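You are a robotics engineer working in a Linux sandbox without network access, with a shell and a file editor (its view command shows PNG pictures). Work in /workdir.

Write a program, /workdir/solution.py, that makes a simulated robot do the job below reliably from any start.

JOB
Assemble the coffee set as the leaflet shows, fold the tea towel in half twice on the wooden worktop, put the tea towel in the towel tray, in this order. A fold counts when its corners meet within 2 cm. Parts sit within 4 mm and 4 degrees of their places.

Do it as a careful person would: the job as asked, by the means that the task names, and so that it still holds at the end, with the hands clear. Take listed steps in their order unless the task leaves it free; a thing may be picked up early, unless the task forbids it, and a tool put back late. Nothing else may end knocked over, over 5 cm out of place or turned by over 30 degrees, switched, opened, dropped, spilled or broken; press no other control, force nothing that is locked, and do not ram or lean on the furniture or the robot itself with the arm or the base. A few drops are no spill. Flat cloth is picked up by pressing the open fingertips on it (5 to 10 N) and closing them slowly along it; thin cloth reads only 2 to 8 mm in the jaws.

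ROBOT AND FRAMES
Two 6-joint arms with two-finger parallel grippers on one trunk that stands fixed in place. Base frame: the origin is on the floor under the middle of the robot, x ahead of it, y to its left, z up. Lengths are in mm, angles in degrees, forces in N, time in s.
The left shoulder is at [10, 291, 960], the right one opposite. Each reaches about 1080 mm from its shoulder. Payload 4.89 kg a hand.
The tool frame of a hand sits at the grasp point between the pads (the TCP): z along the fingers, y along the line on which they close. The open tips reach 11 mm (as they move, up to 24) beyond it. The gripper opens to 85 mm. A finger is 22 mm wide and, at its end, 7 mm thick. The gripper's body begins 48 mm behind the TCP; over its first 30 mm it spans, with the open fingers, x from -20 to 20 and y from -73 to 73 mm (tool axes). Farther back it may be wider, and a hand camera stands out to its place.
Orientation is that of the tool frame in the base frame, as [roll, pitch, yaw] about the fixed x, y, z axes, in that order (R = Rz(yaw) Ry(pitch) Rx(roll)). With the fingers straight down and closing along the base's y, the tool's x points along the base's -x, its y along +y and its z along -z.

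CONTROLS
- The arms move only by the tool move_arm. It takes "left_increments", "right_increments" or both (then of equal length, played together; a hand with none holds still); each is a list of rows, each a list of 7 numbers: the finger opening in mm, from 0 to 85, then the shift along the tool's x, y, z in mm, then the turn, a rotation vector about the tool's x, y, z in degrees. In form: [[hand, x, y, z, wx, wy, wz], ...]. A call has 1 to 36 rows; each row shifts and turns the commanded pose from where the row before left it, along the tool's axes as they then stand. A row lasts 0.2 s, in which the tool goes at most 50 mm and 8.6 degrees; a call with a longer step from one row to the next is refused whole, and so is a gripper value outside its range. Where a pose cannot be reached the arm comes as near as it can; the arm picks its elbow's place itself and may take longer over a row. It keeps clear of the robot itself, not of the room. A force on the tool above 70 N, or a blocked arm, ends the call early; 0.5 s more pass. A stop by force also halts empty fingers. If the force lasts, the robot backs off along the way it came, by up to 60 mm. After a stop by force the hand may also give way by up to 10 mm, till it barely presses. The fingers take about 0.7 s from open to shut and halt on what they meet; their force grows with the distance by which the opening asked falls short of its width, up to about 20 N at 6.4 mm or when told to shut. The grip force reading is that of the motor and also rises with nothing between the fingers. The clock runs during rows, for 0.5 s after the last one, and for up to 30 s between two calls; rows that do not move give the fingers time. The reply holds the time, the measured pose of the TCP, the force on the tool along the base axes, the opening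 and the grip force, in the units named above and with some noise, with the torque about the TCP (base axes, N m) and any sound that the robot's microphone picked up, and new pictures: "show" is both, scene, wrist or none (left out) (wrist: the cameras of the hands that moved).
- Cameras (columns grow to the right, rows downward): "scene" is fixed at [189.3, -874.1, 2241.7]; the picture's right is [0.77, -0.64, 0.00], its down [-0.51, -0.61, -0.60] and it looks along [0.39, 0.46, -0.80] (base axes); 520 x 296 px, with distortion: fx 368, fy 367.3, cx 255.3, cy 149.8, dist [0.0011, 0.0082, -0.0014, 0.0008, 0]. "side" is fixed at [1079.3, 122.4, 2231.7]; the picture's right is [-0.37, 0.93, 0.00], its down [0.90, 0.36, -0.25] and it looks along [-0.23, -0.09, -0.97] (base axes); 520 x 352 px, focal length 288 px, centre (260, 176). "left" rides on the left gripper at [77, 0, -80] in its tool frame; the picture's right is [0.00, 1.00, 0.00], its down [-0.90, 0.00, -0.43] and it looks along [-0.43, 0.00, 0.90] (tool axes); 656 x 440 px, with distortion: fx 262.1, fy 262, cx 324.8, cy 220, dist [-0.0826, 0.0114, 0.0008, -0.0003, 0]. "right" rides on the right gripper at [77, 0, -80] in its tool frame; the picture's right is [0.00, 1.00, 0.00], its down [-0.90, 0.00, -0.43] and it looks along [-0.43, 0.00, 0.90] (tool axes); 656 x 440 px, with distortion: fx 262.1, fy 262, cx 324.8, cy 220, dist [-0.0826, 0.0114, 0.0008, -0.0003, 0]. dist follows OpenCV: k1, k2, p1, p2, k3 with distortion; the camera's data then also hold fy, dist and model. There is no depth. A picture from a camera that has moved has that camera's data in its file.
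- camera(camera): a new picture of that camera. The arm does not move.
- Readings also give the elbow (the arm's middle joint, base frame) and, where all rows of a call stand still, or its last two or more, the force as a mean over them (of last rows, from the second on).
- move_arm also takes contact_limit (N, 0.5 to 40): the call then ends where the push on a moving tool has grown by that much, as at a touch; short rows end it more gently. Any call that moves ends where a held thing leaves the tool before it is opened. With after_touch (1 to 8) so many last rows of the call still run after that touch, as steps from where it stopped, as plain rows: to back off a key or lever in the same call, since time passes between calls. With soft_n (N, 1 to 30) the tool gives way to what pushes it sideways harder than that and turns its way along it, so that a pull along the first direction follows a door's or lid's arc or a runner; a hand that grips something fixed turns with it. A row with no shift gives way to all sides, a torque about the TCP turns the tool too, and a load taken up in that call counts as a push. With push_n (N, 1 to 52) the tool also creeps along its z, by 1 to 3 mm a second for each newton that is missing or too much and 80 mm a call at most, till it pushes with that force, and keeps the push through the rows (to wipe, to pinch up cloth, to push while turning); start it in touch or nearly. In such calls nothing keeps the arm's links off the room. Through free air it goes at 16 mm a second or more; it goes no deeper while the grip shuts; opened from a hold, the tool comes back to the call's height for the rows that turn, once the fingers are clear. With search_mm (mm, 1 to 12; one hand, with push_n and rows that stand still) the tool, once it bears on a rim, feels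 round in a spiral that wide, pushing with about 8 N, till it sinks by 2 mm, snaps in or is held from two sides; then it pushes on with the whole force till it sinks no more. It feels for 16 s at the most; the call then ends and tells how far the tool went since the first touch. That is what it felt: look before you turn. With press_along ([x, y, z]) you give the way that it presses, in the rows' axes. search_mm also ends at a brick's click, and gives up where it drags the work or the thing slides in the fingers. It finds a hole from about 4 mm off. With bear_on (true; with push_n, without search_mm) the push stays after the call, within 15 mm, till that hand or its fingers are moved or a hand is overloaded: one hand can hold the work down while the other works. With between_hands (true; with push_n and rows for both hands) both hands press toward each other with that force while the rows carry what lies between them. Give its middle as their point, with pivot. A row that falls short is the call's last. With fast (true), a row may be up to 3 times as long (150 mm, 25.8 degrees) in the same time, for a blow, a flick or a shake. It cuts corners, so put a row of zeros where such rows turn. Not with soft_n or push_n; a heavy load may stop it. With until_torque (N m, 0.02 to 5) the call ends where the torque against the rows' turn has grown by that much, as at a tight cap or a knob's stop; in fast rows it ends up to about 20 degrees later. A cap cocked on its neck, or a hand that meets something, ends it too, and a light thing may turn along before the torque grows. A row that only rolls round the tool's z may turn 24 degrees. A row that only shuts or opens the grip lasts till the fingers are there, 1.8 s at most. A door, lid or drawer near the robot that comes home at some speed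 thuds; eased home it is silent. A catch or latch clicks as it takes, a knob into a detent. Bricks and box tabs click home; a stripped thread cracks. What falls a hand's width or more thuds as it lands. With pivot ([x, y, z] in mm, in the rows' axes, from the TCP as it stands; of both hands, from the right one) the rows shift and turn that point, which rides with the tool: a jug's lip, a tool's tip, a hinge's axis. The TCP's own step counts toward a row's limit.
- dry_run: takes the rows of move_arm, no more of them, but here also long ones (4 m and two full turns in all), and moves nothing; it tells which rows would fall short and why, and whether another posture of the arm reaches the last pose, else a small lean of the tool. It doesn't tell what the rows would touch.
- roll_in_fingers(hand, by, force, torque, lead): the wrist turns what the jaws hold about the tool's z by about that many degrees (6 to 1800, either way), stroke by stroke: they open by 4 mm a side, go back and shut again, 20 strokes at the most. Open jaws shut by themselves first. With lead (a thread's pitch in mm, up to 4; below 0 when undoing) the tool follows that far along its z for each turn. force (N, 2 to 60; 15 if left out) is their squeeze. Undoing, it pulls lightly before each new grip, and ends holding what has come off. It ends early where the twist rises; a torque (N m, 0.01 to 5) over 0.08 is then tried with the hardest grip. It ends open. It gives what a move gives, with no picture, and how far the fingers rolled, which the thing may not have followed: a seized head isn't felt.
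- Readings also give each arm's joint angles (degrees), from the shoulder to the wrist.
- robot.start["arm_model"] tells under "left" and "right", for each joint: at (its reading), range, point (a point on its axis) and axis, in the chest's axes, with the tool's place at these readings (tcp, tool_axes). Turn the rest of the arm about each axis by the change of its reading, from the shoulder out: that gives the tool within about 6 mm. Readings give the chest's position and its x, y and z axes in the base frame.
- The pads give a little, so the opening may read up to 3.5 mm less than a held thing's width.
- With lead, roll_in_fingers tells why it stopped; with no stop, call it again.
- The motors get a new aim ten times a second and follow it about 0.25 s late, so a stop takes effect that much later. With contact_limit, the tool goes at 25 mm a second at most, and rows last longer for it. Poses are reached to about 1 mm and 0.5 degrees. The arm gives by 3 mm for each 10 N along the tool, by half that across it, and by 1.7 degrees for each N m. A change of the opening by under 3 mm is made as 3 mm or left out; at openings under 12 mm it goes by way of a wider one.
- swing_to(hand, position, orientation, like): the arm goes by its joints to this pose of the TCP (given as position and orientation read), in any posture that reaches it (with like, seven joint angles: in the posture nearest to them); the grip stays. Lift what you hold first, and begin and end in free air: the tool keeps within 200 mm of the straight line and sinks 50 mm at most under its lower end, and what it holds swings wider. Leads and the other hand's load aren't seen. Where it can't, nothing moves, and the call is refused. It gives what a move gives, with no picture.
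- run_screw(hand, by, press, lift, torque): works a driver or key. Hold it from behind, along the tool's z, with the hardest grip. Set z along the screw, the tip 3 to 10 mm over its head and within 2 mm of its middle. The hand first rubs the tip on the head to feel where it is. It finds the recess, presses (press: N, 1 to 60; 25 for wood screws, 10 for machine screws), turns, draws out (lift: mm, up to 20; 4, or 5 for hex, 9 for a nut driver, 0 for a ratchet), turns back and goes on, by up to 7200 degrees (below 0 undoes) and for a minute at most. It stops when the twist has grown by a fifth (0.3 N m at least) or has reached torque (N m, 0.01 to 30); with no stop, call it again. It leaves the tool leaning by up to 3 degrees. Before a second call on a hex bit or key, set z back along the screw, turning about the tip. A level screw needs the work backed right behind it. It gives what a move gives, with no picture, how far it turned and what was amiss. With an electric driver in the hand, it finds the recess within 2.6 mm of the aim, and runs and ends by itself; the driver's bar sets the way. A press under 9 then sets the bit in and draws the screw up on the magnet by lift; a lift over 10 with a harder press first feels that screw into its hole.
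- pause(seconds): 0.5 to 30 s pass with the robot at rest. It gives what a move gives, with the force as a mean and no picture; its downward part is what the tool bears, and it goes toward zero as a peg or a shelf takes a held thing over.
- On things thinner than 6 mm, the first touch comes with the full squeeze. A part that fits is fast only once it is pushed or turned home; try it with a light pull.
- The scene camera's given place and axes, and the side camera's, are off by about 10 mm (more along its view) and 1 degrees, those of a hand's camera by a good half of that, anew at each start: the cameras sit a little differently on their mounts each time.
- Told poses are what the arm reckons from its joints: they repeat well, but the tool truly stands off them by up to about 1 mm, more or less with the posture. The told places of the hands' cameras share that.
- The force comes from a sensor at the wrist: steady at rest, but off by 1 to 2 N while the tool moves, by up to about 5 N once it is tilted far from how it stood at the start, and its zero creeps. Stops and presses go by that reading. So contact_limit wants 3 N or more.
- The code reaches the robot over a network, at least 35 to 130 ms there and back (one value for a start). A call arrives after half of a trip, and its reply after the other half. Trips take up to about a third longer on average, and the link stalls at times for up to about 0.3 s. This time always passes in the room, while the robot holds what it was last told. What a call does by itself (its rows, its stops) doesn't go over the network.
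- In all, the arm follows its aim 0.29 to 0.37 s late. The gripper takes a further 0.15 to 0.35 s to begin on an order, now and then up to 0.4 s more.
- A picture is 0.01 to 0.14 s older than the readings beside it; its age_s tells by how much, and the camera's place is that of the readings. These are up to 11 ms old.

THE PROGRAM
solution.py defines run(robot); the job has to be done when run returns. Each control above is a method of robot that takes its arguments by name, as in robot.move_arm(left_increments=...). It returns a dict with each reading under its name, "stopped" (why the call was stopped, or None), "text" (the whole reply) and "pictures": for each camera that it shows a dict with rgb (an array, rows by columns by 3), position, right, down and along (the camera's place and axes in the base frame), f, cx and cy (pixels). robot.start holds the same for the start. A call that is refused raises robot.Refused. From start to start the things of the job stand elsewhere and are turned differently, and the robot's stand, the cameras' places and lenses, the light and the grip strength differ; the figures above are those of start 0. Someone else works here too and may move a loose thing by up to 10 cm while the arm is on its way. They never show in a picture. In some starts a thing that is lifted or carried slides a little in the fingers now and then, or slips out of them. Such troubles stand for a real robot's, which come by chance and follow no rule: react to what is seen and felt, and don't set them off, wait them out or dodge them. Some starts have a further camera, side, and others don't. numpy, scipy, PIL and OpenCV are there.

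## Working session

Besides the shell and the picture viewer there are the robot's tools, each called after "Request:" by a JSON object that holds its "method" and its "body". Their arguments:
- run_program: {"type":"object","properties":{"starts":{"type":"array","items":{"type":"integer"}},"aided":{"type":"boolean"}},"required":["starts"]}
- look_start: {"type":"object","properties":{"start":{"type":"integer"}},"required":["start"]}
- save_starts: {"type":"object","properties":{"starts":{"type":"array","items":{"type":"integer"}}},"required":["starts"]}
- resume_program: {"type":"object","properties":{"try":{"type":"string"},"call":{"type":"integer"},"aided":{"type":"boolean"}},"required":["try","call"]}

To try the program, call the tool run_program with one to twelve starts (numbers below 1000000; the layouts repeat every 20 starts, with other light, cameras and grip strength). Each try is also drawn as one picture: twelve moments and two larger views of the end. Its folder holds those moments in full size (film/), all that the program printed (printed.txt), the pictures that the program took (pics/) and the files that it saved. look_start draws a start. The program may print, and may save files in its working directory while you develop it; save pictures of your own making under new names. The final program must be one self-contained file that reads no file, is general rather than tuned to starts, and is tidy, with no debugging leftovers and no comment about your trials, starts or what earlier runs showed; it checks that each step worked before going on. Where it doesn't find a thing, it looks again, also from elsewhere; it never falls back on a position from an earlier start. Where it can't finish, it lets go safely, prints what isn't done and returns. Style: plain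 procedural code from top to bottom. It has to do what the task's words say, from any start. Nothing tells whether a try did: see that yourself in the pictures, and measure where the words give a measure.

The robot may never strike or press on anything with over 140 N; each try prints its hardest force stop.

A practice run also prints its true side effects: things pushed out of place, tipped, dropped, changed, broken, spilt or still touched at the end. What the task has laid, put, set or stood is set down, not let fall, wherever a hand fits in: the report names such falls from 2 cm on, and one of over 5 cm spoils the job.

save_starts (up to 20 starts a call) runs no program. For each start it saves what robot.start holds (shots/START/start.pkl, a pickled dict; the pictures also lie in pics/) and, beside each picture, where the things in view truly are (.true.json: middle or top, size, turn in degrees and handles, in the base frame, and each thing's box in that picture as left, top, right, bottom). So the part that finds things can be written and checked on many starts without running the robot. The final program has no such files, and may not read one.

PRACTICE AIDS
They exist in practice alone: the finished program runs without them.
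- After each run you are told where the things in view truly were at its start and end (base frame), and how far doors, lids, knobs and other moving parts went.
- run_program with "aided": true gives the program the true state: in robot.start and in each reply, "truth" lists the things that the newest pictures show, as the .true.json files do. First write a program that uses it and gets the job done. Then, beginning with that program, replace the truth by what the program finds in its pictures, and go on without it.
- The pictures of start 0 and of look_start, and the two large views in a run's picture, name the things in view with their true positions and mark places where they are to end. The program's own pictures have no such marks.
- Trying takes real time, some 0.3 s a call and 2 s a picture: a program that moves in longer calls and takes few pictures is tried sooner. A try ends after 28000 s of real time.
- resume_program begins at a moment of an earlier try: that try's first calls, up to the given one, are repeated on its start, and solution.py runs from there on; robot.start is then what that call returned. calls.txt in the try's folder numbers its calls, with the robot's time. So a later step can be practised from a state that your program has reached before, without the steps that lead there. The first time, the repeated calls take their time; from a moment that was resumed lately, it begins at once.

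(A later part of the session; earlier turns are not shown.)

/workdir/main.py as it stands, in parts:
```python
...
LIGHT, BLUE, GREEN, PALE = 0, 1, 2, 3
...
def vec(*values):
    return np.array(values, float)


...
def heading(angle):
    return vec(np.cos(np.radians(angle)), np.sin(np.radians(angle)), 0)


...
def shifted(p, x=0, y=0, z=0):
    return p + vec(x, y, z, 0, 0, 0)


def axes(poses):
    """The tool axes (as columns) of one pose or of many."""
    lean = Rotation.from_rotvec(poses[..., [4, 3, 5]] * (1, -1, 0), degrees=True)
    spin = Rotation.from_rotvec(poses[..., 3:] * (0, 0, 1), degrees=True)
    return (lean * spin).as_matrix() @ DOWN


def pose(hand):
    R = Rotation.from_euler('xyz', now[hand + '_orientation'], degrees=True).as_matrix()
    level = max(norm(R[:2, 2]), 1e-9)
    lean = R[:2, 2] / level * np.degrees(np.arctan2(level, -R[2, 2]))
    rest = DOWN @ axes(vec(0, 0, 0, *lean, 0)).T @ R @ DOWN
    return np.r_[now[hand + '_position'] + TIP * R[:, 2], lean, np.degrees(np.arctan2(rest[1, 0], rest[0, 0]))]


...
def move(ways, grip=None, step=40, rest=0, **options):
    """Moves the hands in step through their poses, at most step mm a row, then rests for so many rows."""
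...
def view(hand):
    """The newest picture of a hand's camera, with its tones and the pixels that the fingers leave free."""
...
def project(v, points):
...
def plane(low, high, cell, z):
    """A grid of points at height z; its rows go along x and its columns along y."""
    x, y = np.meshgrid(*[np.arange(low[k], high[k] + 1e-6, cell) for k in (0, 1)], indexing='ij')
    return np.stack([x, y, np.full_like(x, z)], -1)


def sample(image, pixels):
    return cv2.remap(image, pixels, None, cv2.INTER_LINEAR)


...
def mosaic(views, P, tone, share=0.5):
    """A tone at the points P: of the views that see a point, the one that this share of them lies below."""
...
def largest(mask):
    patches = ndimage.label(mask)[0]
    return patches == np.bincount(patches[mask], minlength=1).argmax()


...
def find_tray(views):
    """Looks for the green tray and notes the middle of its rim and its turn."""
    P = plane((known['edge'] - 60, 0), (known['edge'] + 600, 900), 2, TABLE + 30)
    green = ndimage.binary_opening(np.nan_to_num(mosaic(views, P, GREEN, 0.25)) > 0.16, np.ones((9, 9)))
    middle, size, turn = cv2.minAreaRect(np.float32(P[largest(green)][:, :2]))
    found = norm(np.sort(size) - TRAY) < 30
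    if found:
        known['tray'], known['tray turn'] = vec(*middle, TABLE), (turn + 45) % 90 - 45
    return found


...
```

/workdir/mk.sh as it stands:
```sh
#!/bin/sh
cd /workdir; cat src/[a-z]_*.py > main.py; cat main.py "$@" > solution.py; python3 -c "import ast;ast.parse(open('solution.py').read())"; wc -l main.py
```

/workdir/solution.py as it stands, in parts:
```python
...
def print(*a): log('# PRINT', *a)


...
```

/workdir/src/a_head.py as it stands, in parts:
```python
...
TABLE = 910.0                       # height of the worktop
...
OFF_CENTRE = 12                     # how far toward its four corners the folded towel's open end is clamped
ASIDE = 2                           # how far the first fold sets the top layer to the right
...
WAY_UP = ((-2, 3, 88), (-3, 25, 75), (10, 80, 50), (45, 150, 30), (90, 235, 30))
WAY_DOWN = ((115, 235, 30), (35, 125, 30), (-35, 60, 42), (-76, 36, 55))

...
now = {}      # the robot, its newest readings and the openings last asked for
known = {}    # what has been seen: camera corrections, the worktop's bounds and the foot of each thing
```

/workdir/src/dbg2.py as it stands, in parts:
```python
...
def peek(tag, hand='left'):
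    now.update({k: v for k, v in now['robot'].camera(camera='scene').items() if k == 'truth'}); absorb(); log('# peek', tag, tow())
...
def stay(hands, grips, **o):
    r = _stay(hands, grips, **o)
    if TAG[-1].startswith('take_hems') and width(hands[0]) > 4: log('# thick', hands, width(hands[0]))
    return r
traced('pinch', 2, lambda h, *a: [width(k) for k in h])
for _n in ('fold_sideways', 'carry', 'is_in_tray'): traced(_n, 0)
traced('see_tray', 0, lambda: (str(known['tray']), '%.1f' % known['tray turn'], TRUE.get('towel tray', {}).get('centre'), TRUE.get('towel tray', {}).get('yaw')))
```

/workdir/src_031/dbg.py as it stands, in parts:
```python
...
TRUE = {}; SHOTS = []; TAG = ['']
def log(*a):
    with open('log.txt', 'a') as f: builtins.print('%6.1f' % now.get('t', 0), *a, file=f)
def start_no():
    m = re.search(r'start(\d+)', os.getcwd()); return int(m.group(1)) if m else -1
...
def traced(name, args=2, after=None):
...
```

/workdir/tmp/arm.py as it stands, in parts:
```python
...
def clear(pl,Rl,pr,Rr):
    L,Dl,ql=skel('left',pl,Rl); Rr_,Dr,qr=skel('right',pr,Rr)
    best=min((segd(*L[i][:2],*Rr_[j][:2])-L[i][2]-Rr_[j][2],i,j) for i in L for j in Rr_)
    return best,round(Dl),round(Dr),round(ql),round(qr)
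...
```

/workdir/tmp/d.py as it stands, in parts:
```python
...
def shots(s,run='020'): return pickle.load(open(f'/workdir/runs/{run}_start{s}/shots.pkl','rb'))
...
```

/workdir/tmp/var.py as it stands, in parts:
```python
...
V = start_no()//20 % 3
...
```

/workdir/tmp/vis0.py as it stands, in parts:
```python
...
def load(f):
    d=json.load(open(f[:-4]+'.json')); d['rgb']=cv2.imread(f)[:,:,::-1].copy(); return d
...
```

```bash
cd /workdir; cat > tmp/exp.py <<'EOF'

def claim():
    for k in range(100):
        try:
            os.close(os.open(f'/workdir/tmp/q/{k}', os.O_CREAT | os.O_EXCL)); return k
        except FileExistsError: pass
def _run(robot):
    import glob
    now.clear(); now.update(robot.start, robot=robot, left_asked=0, right_asked=18)
    known.update(pickle.load(open(sorted(glob.glob(f'/workdir/runs/*_start{start_no()}/shots.pkl'))[0], 'rb'))['known'])
    k = claim(); V = VARS[k % len(VARS)]; log('# variant', k, V)
    y = pose('left')[1]; turn = known['tray turn']
    up = [vec(known['edge'] + x, y, TABLE + z, lean, 0, -90) for x, z, lean in V.get('up', WAY_UP)]
    down = [np.r_[known['tray'] + x * heading(turn) + OFF_CENTRE * heading(turn + 90) + (0, 0, z), lean * heading(turn)[:2], turn - 90] for x, z, lean in V['down']]
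    peek('start')
    move({'left': up[1:] + down[:1]}, step=14)
    for d in down[1:]:
        move({'left': d}, step=V.get('step', 10)); peek(str(d[[0, 2, 3]] - (known['tray'][0], TABLE, 0)))
    stay(['left'], [V.get('open', 18)]); peek('open')
    p = pose('left')
    move({'left': [shifted(p, *-26 * axes(p)[:, 2]), shifted(p, -30, 0, 130)]}, step=8); peek('end')
EOF
cat > tmp/vars.py <<'EOF'
VARS = [dict(down=((105,235,30),(25,125,30),(-50,55,30),(-90,24,30))),
        dict(up=WAY_UP[:2]+((10,80,55),(45,150,55),(90,235,55)), down=((130,235,55),(70,125,55),(-15,45,55),(-40,30,55),(-70,28,55))),
        dict(down=((130,235,30),(55,125,30),(-20,50,30),(-50,22,30),(-55,22,50),(-78,22,50))),
        dict(down=((130,235,30),(55,125,30),(-20,50,30),(-50,18,30),(-90,18,30)))]
EOF
mkdir -p tmp/q; rm -f tmp/q/*; ./mk.sh src/dbg.py src/dbg2.py tmp/vars.py tmp/exp.py
```

```text
1005 main.py
```

Request:
{"method": "resume_program", "body": {"try": "058_start782", "call": 53, "aided": true}}

```text
start 782: the program ran to its end; ended at 186 s after 13 calls; force stops 0; side effects: none; picture: runs/059_start782/film.png
truly, at the start (base frame, mm): serving board middle [737.0, -395.0, 916.0], turned -85.0 degrees; tasting glass middle [905.0, -456.0, 945.0], turned 89.0 degrees; filter saucer middle [837.0, -570.0, 919.0], turned -160.0 degrees; filter chamber middle [891.0, -311.0, 936.0], turned -90.0 degrees; filter press middle [638.0, -535.0, 930.0], turned -180.0 degrees; filter lid middle [624.0, -246.0, 923.0], turned 11.0 degrees; milk pot middle [862.0, -215.0, 932.0], turned -155.0 degrees; tea towel middle [817.0, 44.0, 911.0], its own corners [[659.0, -161.0, 911.0], [961.0, -163.0, 911.0], [968.0, 240.0, 911.0], [667.0, 241.0, 911.0]],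 100% lying open; wooden worktop top [890.0, -59.0, 910.0], turned -90.0 degrees; towel tray top [803.0, 401.0, 914.0], turned -89.0 degrees
truly, at the end (base frame, mm): serving board middle [737.0, -395.0, 916.0], turned -85.0 degrees; tasting glass middle [905.0, -456.0, 945.0], turned 89.0 degrees; filter saucer middle [837.0, -570.0, 919.0], turned -160.0 degrees; filter chamber middle [891.0, -311.0, 936.0], turned -90.0 degrees; filter press middle [638.0, -535.0, 930.0], turned -180.0 degrees; filter lid middle [624.0, -246.0, 923.0], turned 11.0 degrees; milk pot middle [862.0, -215.0, 932.0], turned -155.0 degrees; tea towel middle [791.0, 402.0, 920.0], its own corners [[691.0, 468.0, 915.0], [697.0, 469.0, 925.0], [696.0, 472.0, 926.0], [701.0, 470.0, 930.0]], 25% lying open; wooden worktop top [890.0, -59.0, 910.0], turned -90.0 degrees; towel tray top [803.0, 401.0, 914.0], turned -89.0 degrees; towel tray middle [803.0, 401.0, 925.0], turned -89.0 degrees
truly, parts that move: top sink unit drawer slides from 0 (shut) to 475 (open) mm: 0 at the start, 0 to 0 on the way, 0 at the end; tap spout turns from 0 (shut) to 60 (open) degrees: 0 at the start, 0 to 0 on the way, 0 at the end; second sink unit drawer slides from 0 (shut) to 475 (open) mm: 0 at the start, 0 to 0 on the way, 0 at the end; third sink unit drawer slides from 0 (shut) to 475 (open) mm: 0 at the start, 0 to 0 on the way, 0 at the end
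```

```bash
cd /workdir; ls tmp/q; ls -d runs/* | tail -2; cat $(ls -d runs/* | tail -1)/log.txt
```

```text
0
runs/058_start826
runs/059_start782
 159.7 # variant 0 {'down': ((105, 235, 30), (25, 125, 30), (-50, 55, 30), (-90, 24, 30))}
 159.7 # peek start TRUE c0(-28,30,-6) c1(+2,+0,6) c2(-2,+5,6) c3(+3,+2,14) top 19 MAX 6
 175.6 # peek [ 24.8 125.   30. ] TRUE c0(228,455,139) c1(+18,+11,142) c2(+14,+15,143) c3(+25,+16,143) top 148 MAX 30
 178.6 # peek [-50.2  55.   30. ] TRUE c0(150,447,57) c1(+11,+11,59) c2(+9,+14,57) c3(+20,+19,62) top 76 MAX 28
 180.5 # peek [-90.2  24.   30. ] TRUE c0(120,441,15) c1(+4,+19,27) c2(+3,+22,25) c3(+15,+27,42) top 46 MAX 31
 181.9 # peek open TRUE c0(119,446,6) c1(+4,+16,19) c2(+3,+19,17) c3(+12,+23,34) top 39 MAX 26
 186.1 # peek end TRUE c0(117,468,5) c1(+6,+1,15) c2(+5,+4,16) c3(+10,+2,20) top 27 MAX 10
 186.1 # over
```

Request:
{"method": "resume_program", "body": {"try": "058_start782", "call": 53, "aided": true}}

```text
start 782: the program ran to its end; ended at 187 s after 15 calls; force stops 0; side effects: none; picture: runs/060_start782/film.png
truly, at the start (base frame, mm): serving board middle [737.0, -395.0, 916.0], turned -85.0 degrees; tasting glass middle [905.0, -456.0, 945.0], turned 89.0 degrees; filter saucer middle [837.0, -570.0, 919.0], turned -160.0 degrees; filter chamber middle [891.0, -311.0, 936.0], turned -90.0 degrees; filter press middle [638.0, -535.0, 930.0], turned -180.0 degrees; filter lid middle [624.0, -246.0, 923.0], turned 11.0 degrees; milk pot middle [862.0, -215.0, 932.0], turned -155.0 degrees; tea towel middle [817.0, 44.0, 911.0], its own corners [[659.0, -161.0, 911.0], [961.0, -163.0, 911.0], [968.0, 240.0, 911.0], [667.0, 241.0, 911.0]], 100% lying open; wooden worktop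 top [890.0, -59.0, 910.0], turned -90.0 degrees; towel tray top [803.0, 401.0, 914.0], turned -89.0 degrees
truly, at the end (base frame, mm): serving board middle [737.0, -395.0, 916.0], turned -85.0 degrees; tasting glass middle [905.0, -456.0, 945.0], turned 89.0 degrees; filter saucer middle [837.0, -570.0, 919.0], turned -160.0 degrees; filter chamber middle [891.0, -311.0, 936.0], turned -90.0 degrees; filter press middle [638.0, -535.0, 930.0], turned -180.0 degrees; filter lid middle [624.0, -246.0, 923.0], turned 11.0 degrees; milk pot middle [862.0, -215.0, 932.0], turned -155.0 degrees; tea towel middle [807.0, 401.0, 924.0], its own corners [[707.0, 464.0, 919.0], [722.0, 471.0, 921.0], [710.0, 466.0, 923.0], [715.0, 469.0, 931.0]], 24% lying open; wooden worktop top [890.0, -59.0, 910.0], turned -90.0 degrees; towel tray top [775.0, 401.0, 914.0], turned -88.0 degrees; towel tray middle [775.0, 401.0, 925.0], turned -88.0 degrees; washing-up liquid middle [1120.0, 330.0, 1022.0], turned -90.0 degrees
truly, parts that move: top sink unit drawer slides from 0 (shut) to 475 (open) mm: 0 at the start, 0 to 0 on the way, 0 at the end; second sink unit drawer slides from 0 (shut) to 475 (open) mm: 0 at the start, 0 to 0 on the way, 0 at the end; tap spout turns from 0 (shut) to 60 (open) degrees: 0 at the start, 0 to 0 on the way, 0 at the end; tap lever turns from 0 (shut) to 40 (open) degrees: 0 at the start, 0 to 0 on the way, 0 at the end
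```

```bash
cd /workdir; ls tmp/q; ls -d runs/* | tail -2; cat $(ls -d runs/* | tail -1)/log.txt
```

```text
0
1
runs/059_start782
runs/060_start782
 159.7 # variant 1 {'up': ((-2, 3, 88), (-3, 25, 75), (10, 80, 55), (45, 150, 55), (90, 235, 55)), 'down': ((130, 235, 55), (70, 125, 55), (-15, 45, 55), (-40, 30, 55), (-70, 28, 55))}
 159.7 # peek start TRUE c0(-28,30,-6) c1(+2,+0,6) c2(-2,+5,6) c3(+3,+2,14) top 19 MAX 6
 175.6 # peek [ 69.8 125.   55. ] TRUE c0(267,450,119) c1(+19,+19,134) c2(+15,+24,136) c3(+22,+22,136) top 141 MAX 31
 178.7 # peek [-15.2  45.   55. ] TRUE c0(185,452,38) c1(+13,+8,33) c2(+6,+10,41) c3(+13,+11,42) top 60 MAX 17
 180.0 # peek [-40.2  30.   55. ] TRUE c0(164,455,21) c1(+17,+11,20) c2(+6,+11,25) c3(+13,+13,31) top 45 MAX 20
 181.5 # peek [-70.2  28.   55. ] TRUE c0(135,457,21) c1(+16,+10,22) c2(+6,+9,25) c3(+14,+12,33) top 44 MAX 19
 183.0 # peek open TRUE c0(134,460,16) c1(+15,+8,20) c2(+4,+8,22) c3(+10,+9,29) top 39 MAX 17
 187.3 # peek end TRUE c0(133,464,9) c1(+15,+7,11) c2(+3,+2,13) c3(+8,+5,21) top 31 MAX 17
 187.3 # over
```

```bash
cd /workdir; grep -h "see_tray" runs/05[4-8]*/log.txt runs/04[5-9]*/log.txt | python3 -c "
import sys,re,numpy as np
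R=[]
for l in sys.stdin:
    n=[float(x) for x in re.findall(r'-?\d+\.?\d*',l.split('cpu')[1])]
    if len(n)>=9: R.append((n[1]-n[5],n[2]-n[6],n[4]-((n[8]+45)%90-45),n[5],n[6]))
R=np.array(R); np.set_printoptions(precision=1,suppress=True,linewidth=200)
print(len(R),R[:,:3].mean(0),R[:,:3].std(0)); print(np.sort(R[:,0]))
"; for s in 720 726 740 746 760 766; do grep -h "see_stack\|see_tray\|PRINT\|play.*False" runs/057_start$s/log.txt | cut -c1-190; echo; done; grep -n "WAY_\|GRIP\|step=14" runs/057_start720/solution.py
```

```text
64 [ 4.7  0.1 -0.2] [5.9 0.8 0.3]
[-2.2 -2.  -1.9 -1.6 -1.5 -1.5 -1.4 -1.4 -1.4 -1.2 -1.2 -1.2 -1.  -0.9 -0.9 -0.9 -0.7 -0.7 -0.7 -0.7 -0.7 -0.6 -0.5 -0.4 -0.4 -0.4 -0.2 -0.1 -0.1  0.   0.1  0.2  0.3  0.8  8.9  8.9  9.5  9.9 10.
 10.1 10.1 10.1 10.1 10.3 10.3 10.4 10.5 10.8 10.8 11.  11.  11.1 11.2 11.2 11.4 11.5 11.5 11.5 12.1 12.4 12.5 12.6 12.7 13.2]
 117.2 # see_stack -> (552,-120) (702,-120) (700,85) (541,77) TRUE c0(-7,-114,-5) c1(-5,+3,5) c2(-8,-7,5) c3(-2,-2,10) top 19 MAX 11
 134.3 # see_tray -> None cpu 0.0 ('[831.9 459.4 910. ]', '-1.4', [823.0, 460.0, 925.0], -91.0)
 139.4 # see_stack -> (607,-71) (814,-65) (803,94) (603,77) TRUE c0(40,68,1) c1(+3,+2,11) c2(-8,+6,12) c3(-1,+1,16) top 18 MAX 12

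 122.7 # see_stack -> (554,-116) (705,-121) (709,81) (548,76) TRUE c0(-11,-112,-5) c1(-3,+4,6) c2(-8,-4,4) c3(-1,-4,9) top 19 MAX 9
 141.3 # see_tray -> None cpu 0.0 ('[762.3 458.6 910. ]', '-1.3', [762.0, 459.0, 925.0], -91.0)
 146.4 # see_stack -> (610,-66) (814,-66) (807,93) (610,84) TRUE c0(42,74,1) c1(+3,+2,10) c2(-7,+7,10) c3(-3,+2,14) top 19 MAX 11

 124.9 # see_stack -> (551,-118) (700,-121) (704,85) (542,79) TRUE c0(-6,-116,-5) c1(-4,+4,6) c2(-11,-3,3) c3(-7,+2,11) top 25 MAX 11
 142.2 # see_tray -> None cpu 0.0 ('[821.6 460.8 910. ]', '-1.2', [823.0, 460.0, 925.0], -91.0)
 147.4 # see_stack -> (605,-64) (813,-63) (807,97) (607,84) TRUE c0(38,69,1) c1(+3,+2,10) c2(-4,+10,8) c3(+2,+6,15) top 24 MAX 11

 123.1 # see_stack -> (553,-118) (699,-120) (699,84) (541,76) TRUE c0(-9,-115,-14) c1(-8,+5,-5) c2(-10,-6,-2) c3(-9,+1,2) top 18 MAX 12
 140.7 # see_tray -> None cpu 0.0 ('[773.5 458.5 910. ]', '-1.4', [762.0, 459.0, 925.0], -91.0)
 145.6 # see_stack -> (608,-67) (812,-62) (803,97) (604,82) TRUE c0(38,75,1) c1(+5,+1,12) c2(-7,+0,16) c3(+2,+1,16) top 18 MAX 12

 127.9 # see_stack -> (551,-113) (704,-114) (699,88) (541,80) TRUE c0(-6,-117,-5) c1(-5,+4,6) c2(-11,+4,5) c3(-4,+7,11) top 20 MAX 12
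 147.2 # see_tray -> None cpu 0.0 ('[821.6 460.5 910. ]', '-1.5', [823.0, 460.0, 925.0], -91.0)
 152.4 # see_stack -> (611,-70) (806,-57) (808,92) (604,92) TRUE c0(235,-48,1) c1(-3,+0,12) c2(-2,-7,13) c3(-6,+1,17) top 19 MAX 9

 116.2 # see_stack -> (551,-117) (701,-122) (705,83) (543,79) TRUE c0(-9,-115,-5) c1(-4,+5,6) c2(-11,-1,3) c3(-7,+3,10) top 18 MAX 11
 133.0 # see_tray -> None cpu 0.0 ('[774.6 457.7 910. ]', '-1.5', [762.0, 459.0, 925.0], -91.0)
 137.8 # see_stack -> (609,-69) (809,-64) (816,85) (608,92) TRUE c0(231,-53,1) c1(-5,+1,13) c2(+2,-6,12) c3(-3,-1,18) top 18 MAX 10

944:        if not move({'left': [shifted(start, z=30), shifted(start, z=TRAY_WAY[0][1])] + down}, step=14):
1080:TURN, GRIP_AT = [(-90, 13), (-90, 0), (90, 0)][V]
1107:    y = corners[[0, 3], 1].mean() + GRIP_AT
1117:    lies = middle + GRIP_AT * heading(turn + 90)
1120:    move({'left': up}, step=14, show='wrist'); log('# hang', width('left'), tow())
1121:    move({'left': down[:2]}, step=14, show='wrist'); log('# half', width('left'), tow())
1122:    move({'left': down[2:]}, step=14, show='wrist'); log('# down', width('left'), tow())
```

View /workdir/runs/060_start782/film.png

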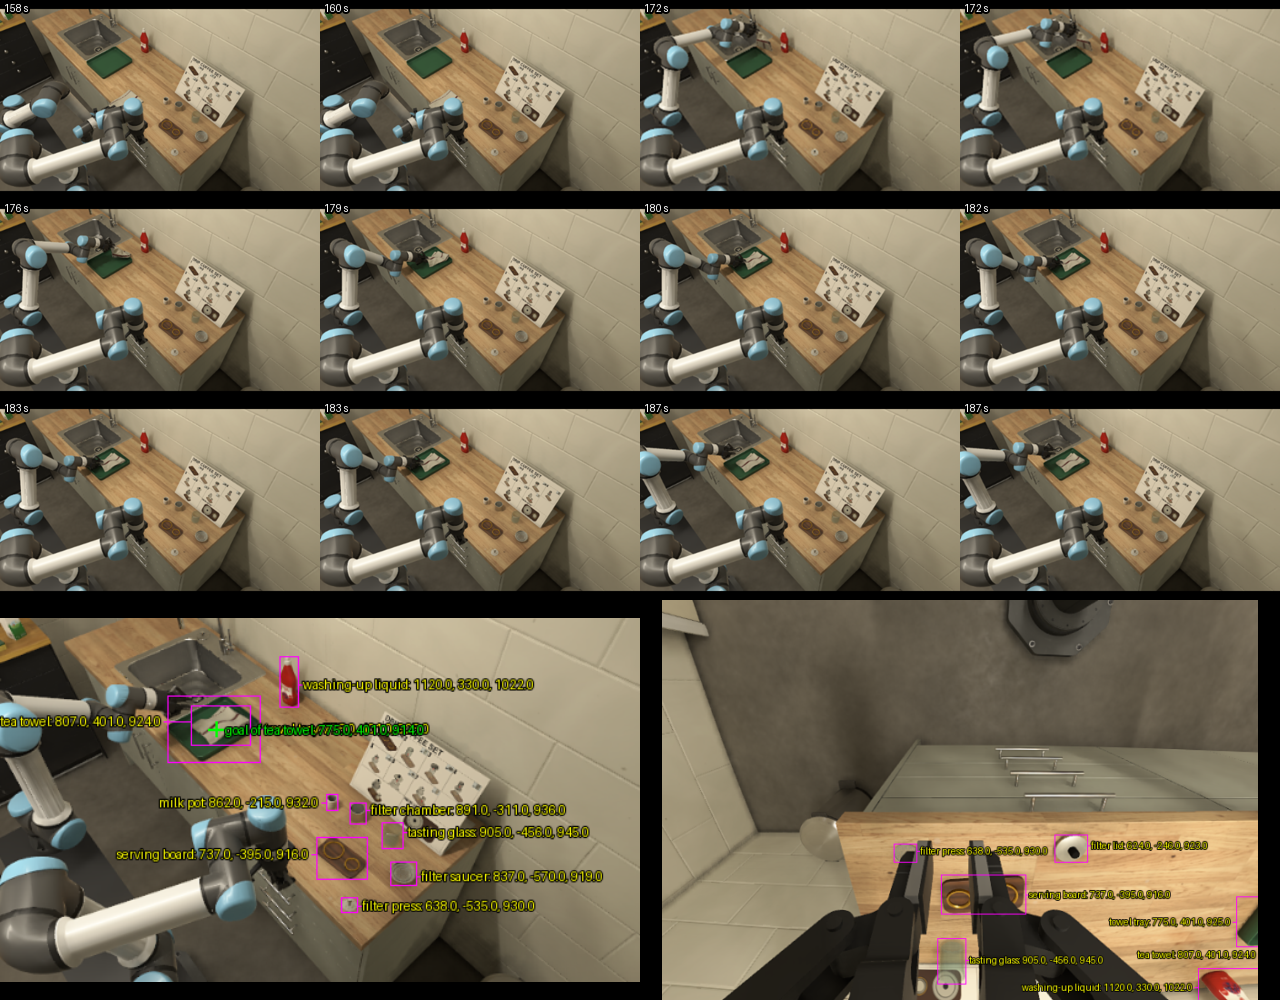

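```bash
cd /workdir; cat > tmp/t40.py <<'EOF'
import sys,pickle,glob; sys.path.insert(0,'/workdir')
import main as m, numpy as np, cv2
from scipy import ndimage
tiles=[]
for f in sorted(glob.glob('runs/058_*/shots.pkl'))[:6]:
    D=pickle.load(open(f,'rb')); m.known.update(D['known'])
    for s in D['shots']:
        if s['tag'].startswith('see_tray'):
            m.now.update(pictures={s['hand']:s['pic']}); m.now[s['hand']+'_grip_width']=s['w']
            v=m.view(s['hand']); c=np.array(s['truth']['towel tray']['centre'])
            P=m.plane(c[:2]-180,c[:2]+180,2,m.TABLE+30)
            g=np.nan_to_num(m.mosaic([v],P,m.GREEN,0.25))
            green=ndimage.binary_opening(g>0.16,np.ones((9,9)))
            r=cv2.minAreaRect(np.float32(P[m.largest(green)][:,:2])); print(f,np.round(np.array(r[0])-c[:2]),np.round(r[1]),s['truth']['towel tray']['size'])
            rgb=m.sample(s['pic']['rgb'],m.project(v,P))
            t=np.vstack([rgb,np.dstack([np.uint8(np.clip(g*500+60,0,255))]*3),np.dstack([np.uint8(green*255)]*3)])
            tiles.append(t[::-1,::-1])
cv2.imwrite('tmp/a.png',np.hstack(tiles)[...,::-1])
EOF
python3 tmp/t40.py
```

```text
runs/058_start780/shots.pkl [-1.  1.] [247. 296.] [250.0, 300.0, 30.0]
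runs/058_start782/shots.pkl [11.  2.] [273. 247.] [250.0, 300.0, 30.0]
runs/058_start786/shots.pkl [-0.  1.] [247. 296.] [250.0, 300.0, 30.0]
runs/058_start800/shots.pkl [10.  1.] [247. 274.] [250.0, 300.0, 30.0]
runs/058_start802/shots.pkl [11.  0.] [271. 246.] [250.0, 300.0, 30.0]
runs/058_start806/shots.pkl [12. -1.] [246. 272.] [250.0, 300.0, 30.0]
```

View /workdir/tmp/a.png

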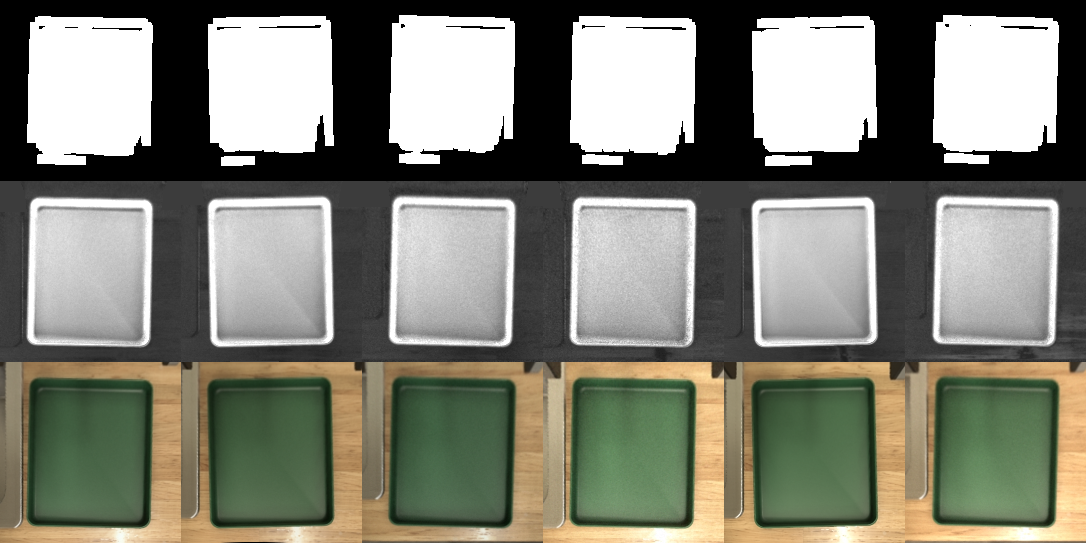

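```bash
cd /workdir; python3 - <<'EOF'
import re
s=open('src/e_towel.py').read()
s=s.replace("""    green = ndimage.binary_opening(np.nan_to_num(mosaic(views, P, GREEN, 0.25)) > 0.16, np.ones((9, 9)))
    middle, size, turn = cv2.minAreaRect(np.float32(P[largest(green)][:, :2]))
""","""    green = ndimage.binary_fill_holes(np.nan_to_num(mosaic(views, P, GREEN, 0.25)) > 0.16)
    middle, size, turn = cv2.minAreaRect(np.float32(P[largest(ndimage.binary_opening(green, np.ones((9, 9))))][:, :2]))
""")
open('src/e_towel.py','w').write(s)
EOF
./mk.sh; cat > tmp/t41.py <<'EOF'
import sys,pickle,glob; sys.path.insert(0,'/workdir')
import main as m, numpy as np, cv2
from multiprocessing import Pool
np.set_printoptions(precision=1,suppress=True,linewidth=200)
def one(f):
    out=[]
    try: D=pickle.load(open(f,'rb'))
    except Exception: return out
    m.known.update(D['known'])
    def V(s):
        m.now.update(pictures={s['hand']:s['pic']}); m.now[s['hand']+'_grip_width']=s['w']; return m.view(s['hand'])
    groups=[('first',[s for s in D['shots'] if s['tag'].startswith('survey')][:10])]+[('near',[s]) for s in D['shots'] if s['tag'].startswith('see_tray')]
    for tag,ss in groups:
        if not ss or 'towel tray' not in ss[-1]['truth'] or 'edge' not in m.known: continue
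        c=np.array(ss[-1]['truth']['towel tray']['centre']); ok=m.find_tray([V(s) for s in ss])
        out.append((tag,f,ok,(m.known['tray']-c)[:2] if ok else np.zeros(2)))
    return out
R=sum(Pool(6).map(one,sorted(glob.glob('runs/0[45]*/shots.pkl'))),[])
for tag in('first','near'):
    r=[x for x in R if x[0]==tag]; E=np.array([x[3] for x in r]); print(tag,len(r),'notfound',[x[1] for x in r if not x[2]],E.mean(0),E.std(0),np.abs(E).max(0),[(x[1],x[3]) for x in r if np.abs(x[3]).max()>6][:8])
EOF
time python3 tmp/t41.py
```

```text
1005 main.py
first 106 notfound [] [-0.8 -0.3] [0.9 1. ] [2.5 3. ] []
near 118 notfound [] [-0.8  0.3] [0.6 0.7] [2.2 2.1] []
real	0m18.067s
user	0m25.695s
sys	0m5.163s
```

```bash
cd /workdir; python3 - <<'EOF'
s=open('src/a_head.py').read()
s=s.replace("WAY_DOWN = ((115, 235, 30), (35, 125, 30), (-35, 60, 42), (-76, 36, 55))","WAY_DOWN = ((116, 235, 30), (36, 125, 30), (-39, 55, 30), (-79, 24, 30))")
open('src/a_head.py','w').write(s)
s=open('src/dbg2.py').read()
s=s.replace("for _n in ('fold_sideways', 'carry', 'is_in_tray'): traced(_n, 0)","for _n in ('fold_sideways', 'carry'): traced(_n, 0)\ntraced('is_in_tray', 0, lambda: (TRUE['towel tray']['centre'], TRUE['tea towel']['centre']) if TRUE else '')")
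open('src/dbg2.py','w').write(s)
EOF
cat > tmp/var.py <<'EOF'

V = start_no()//20 % 2
if V == 1: WAY_DOWN = ((135, 235, 30), (60, 125, 30), (-15, 50, 30), (-45, 20, 30), (-79, 20, 30)); ASIDE = 4
EOF
./mk.sh src/dbg.py src/dbg2.py tmp/var.py
```

```text
1005 main.py
```

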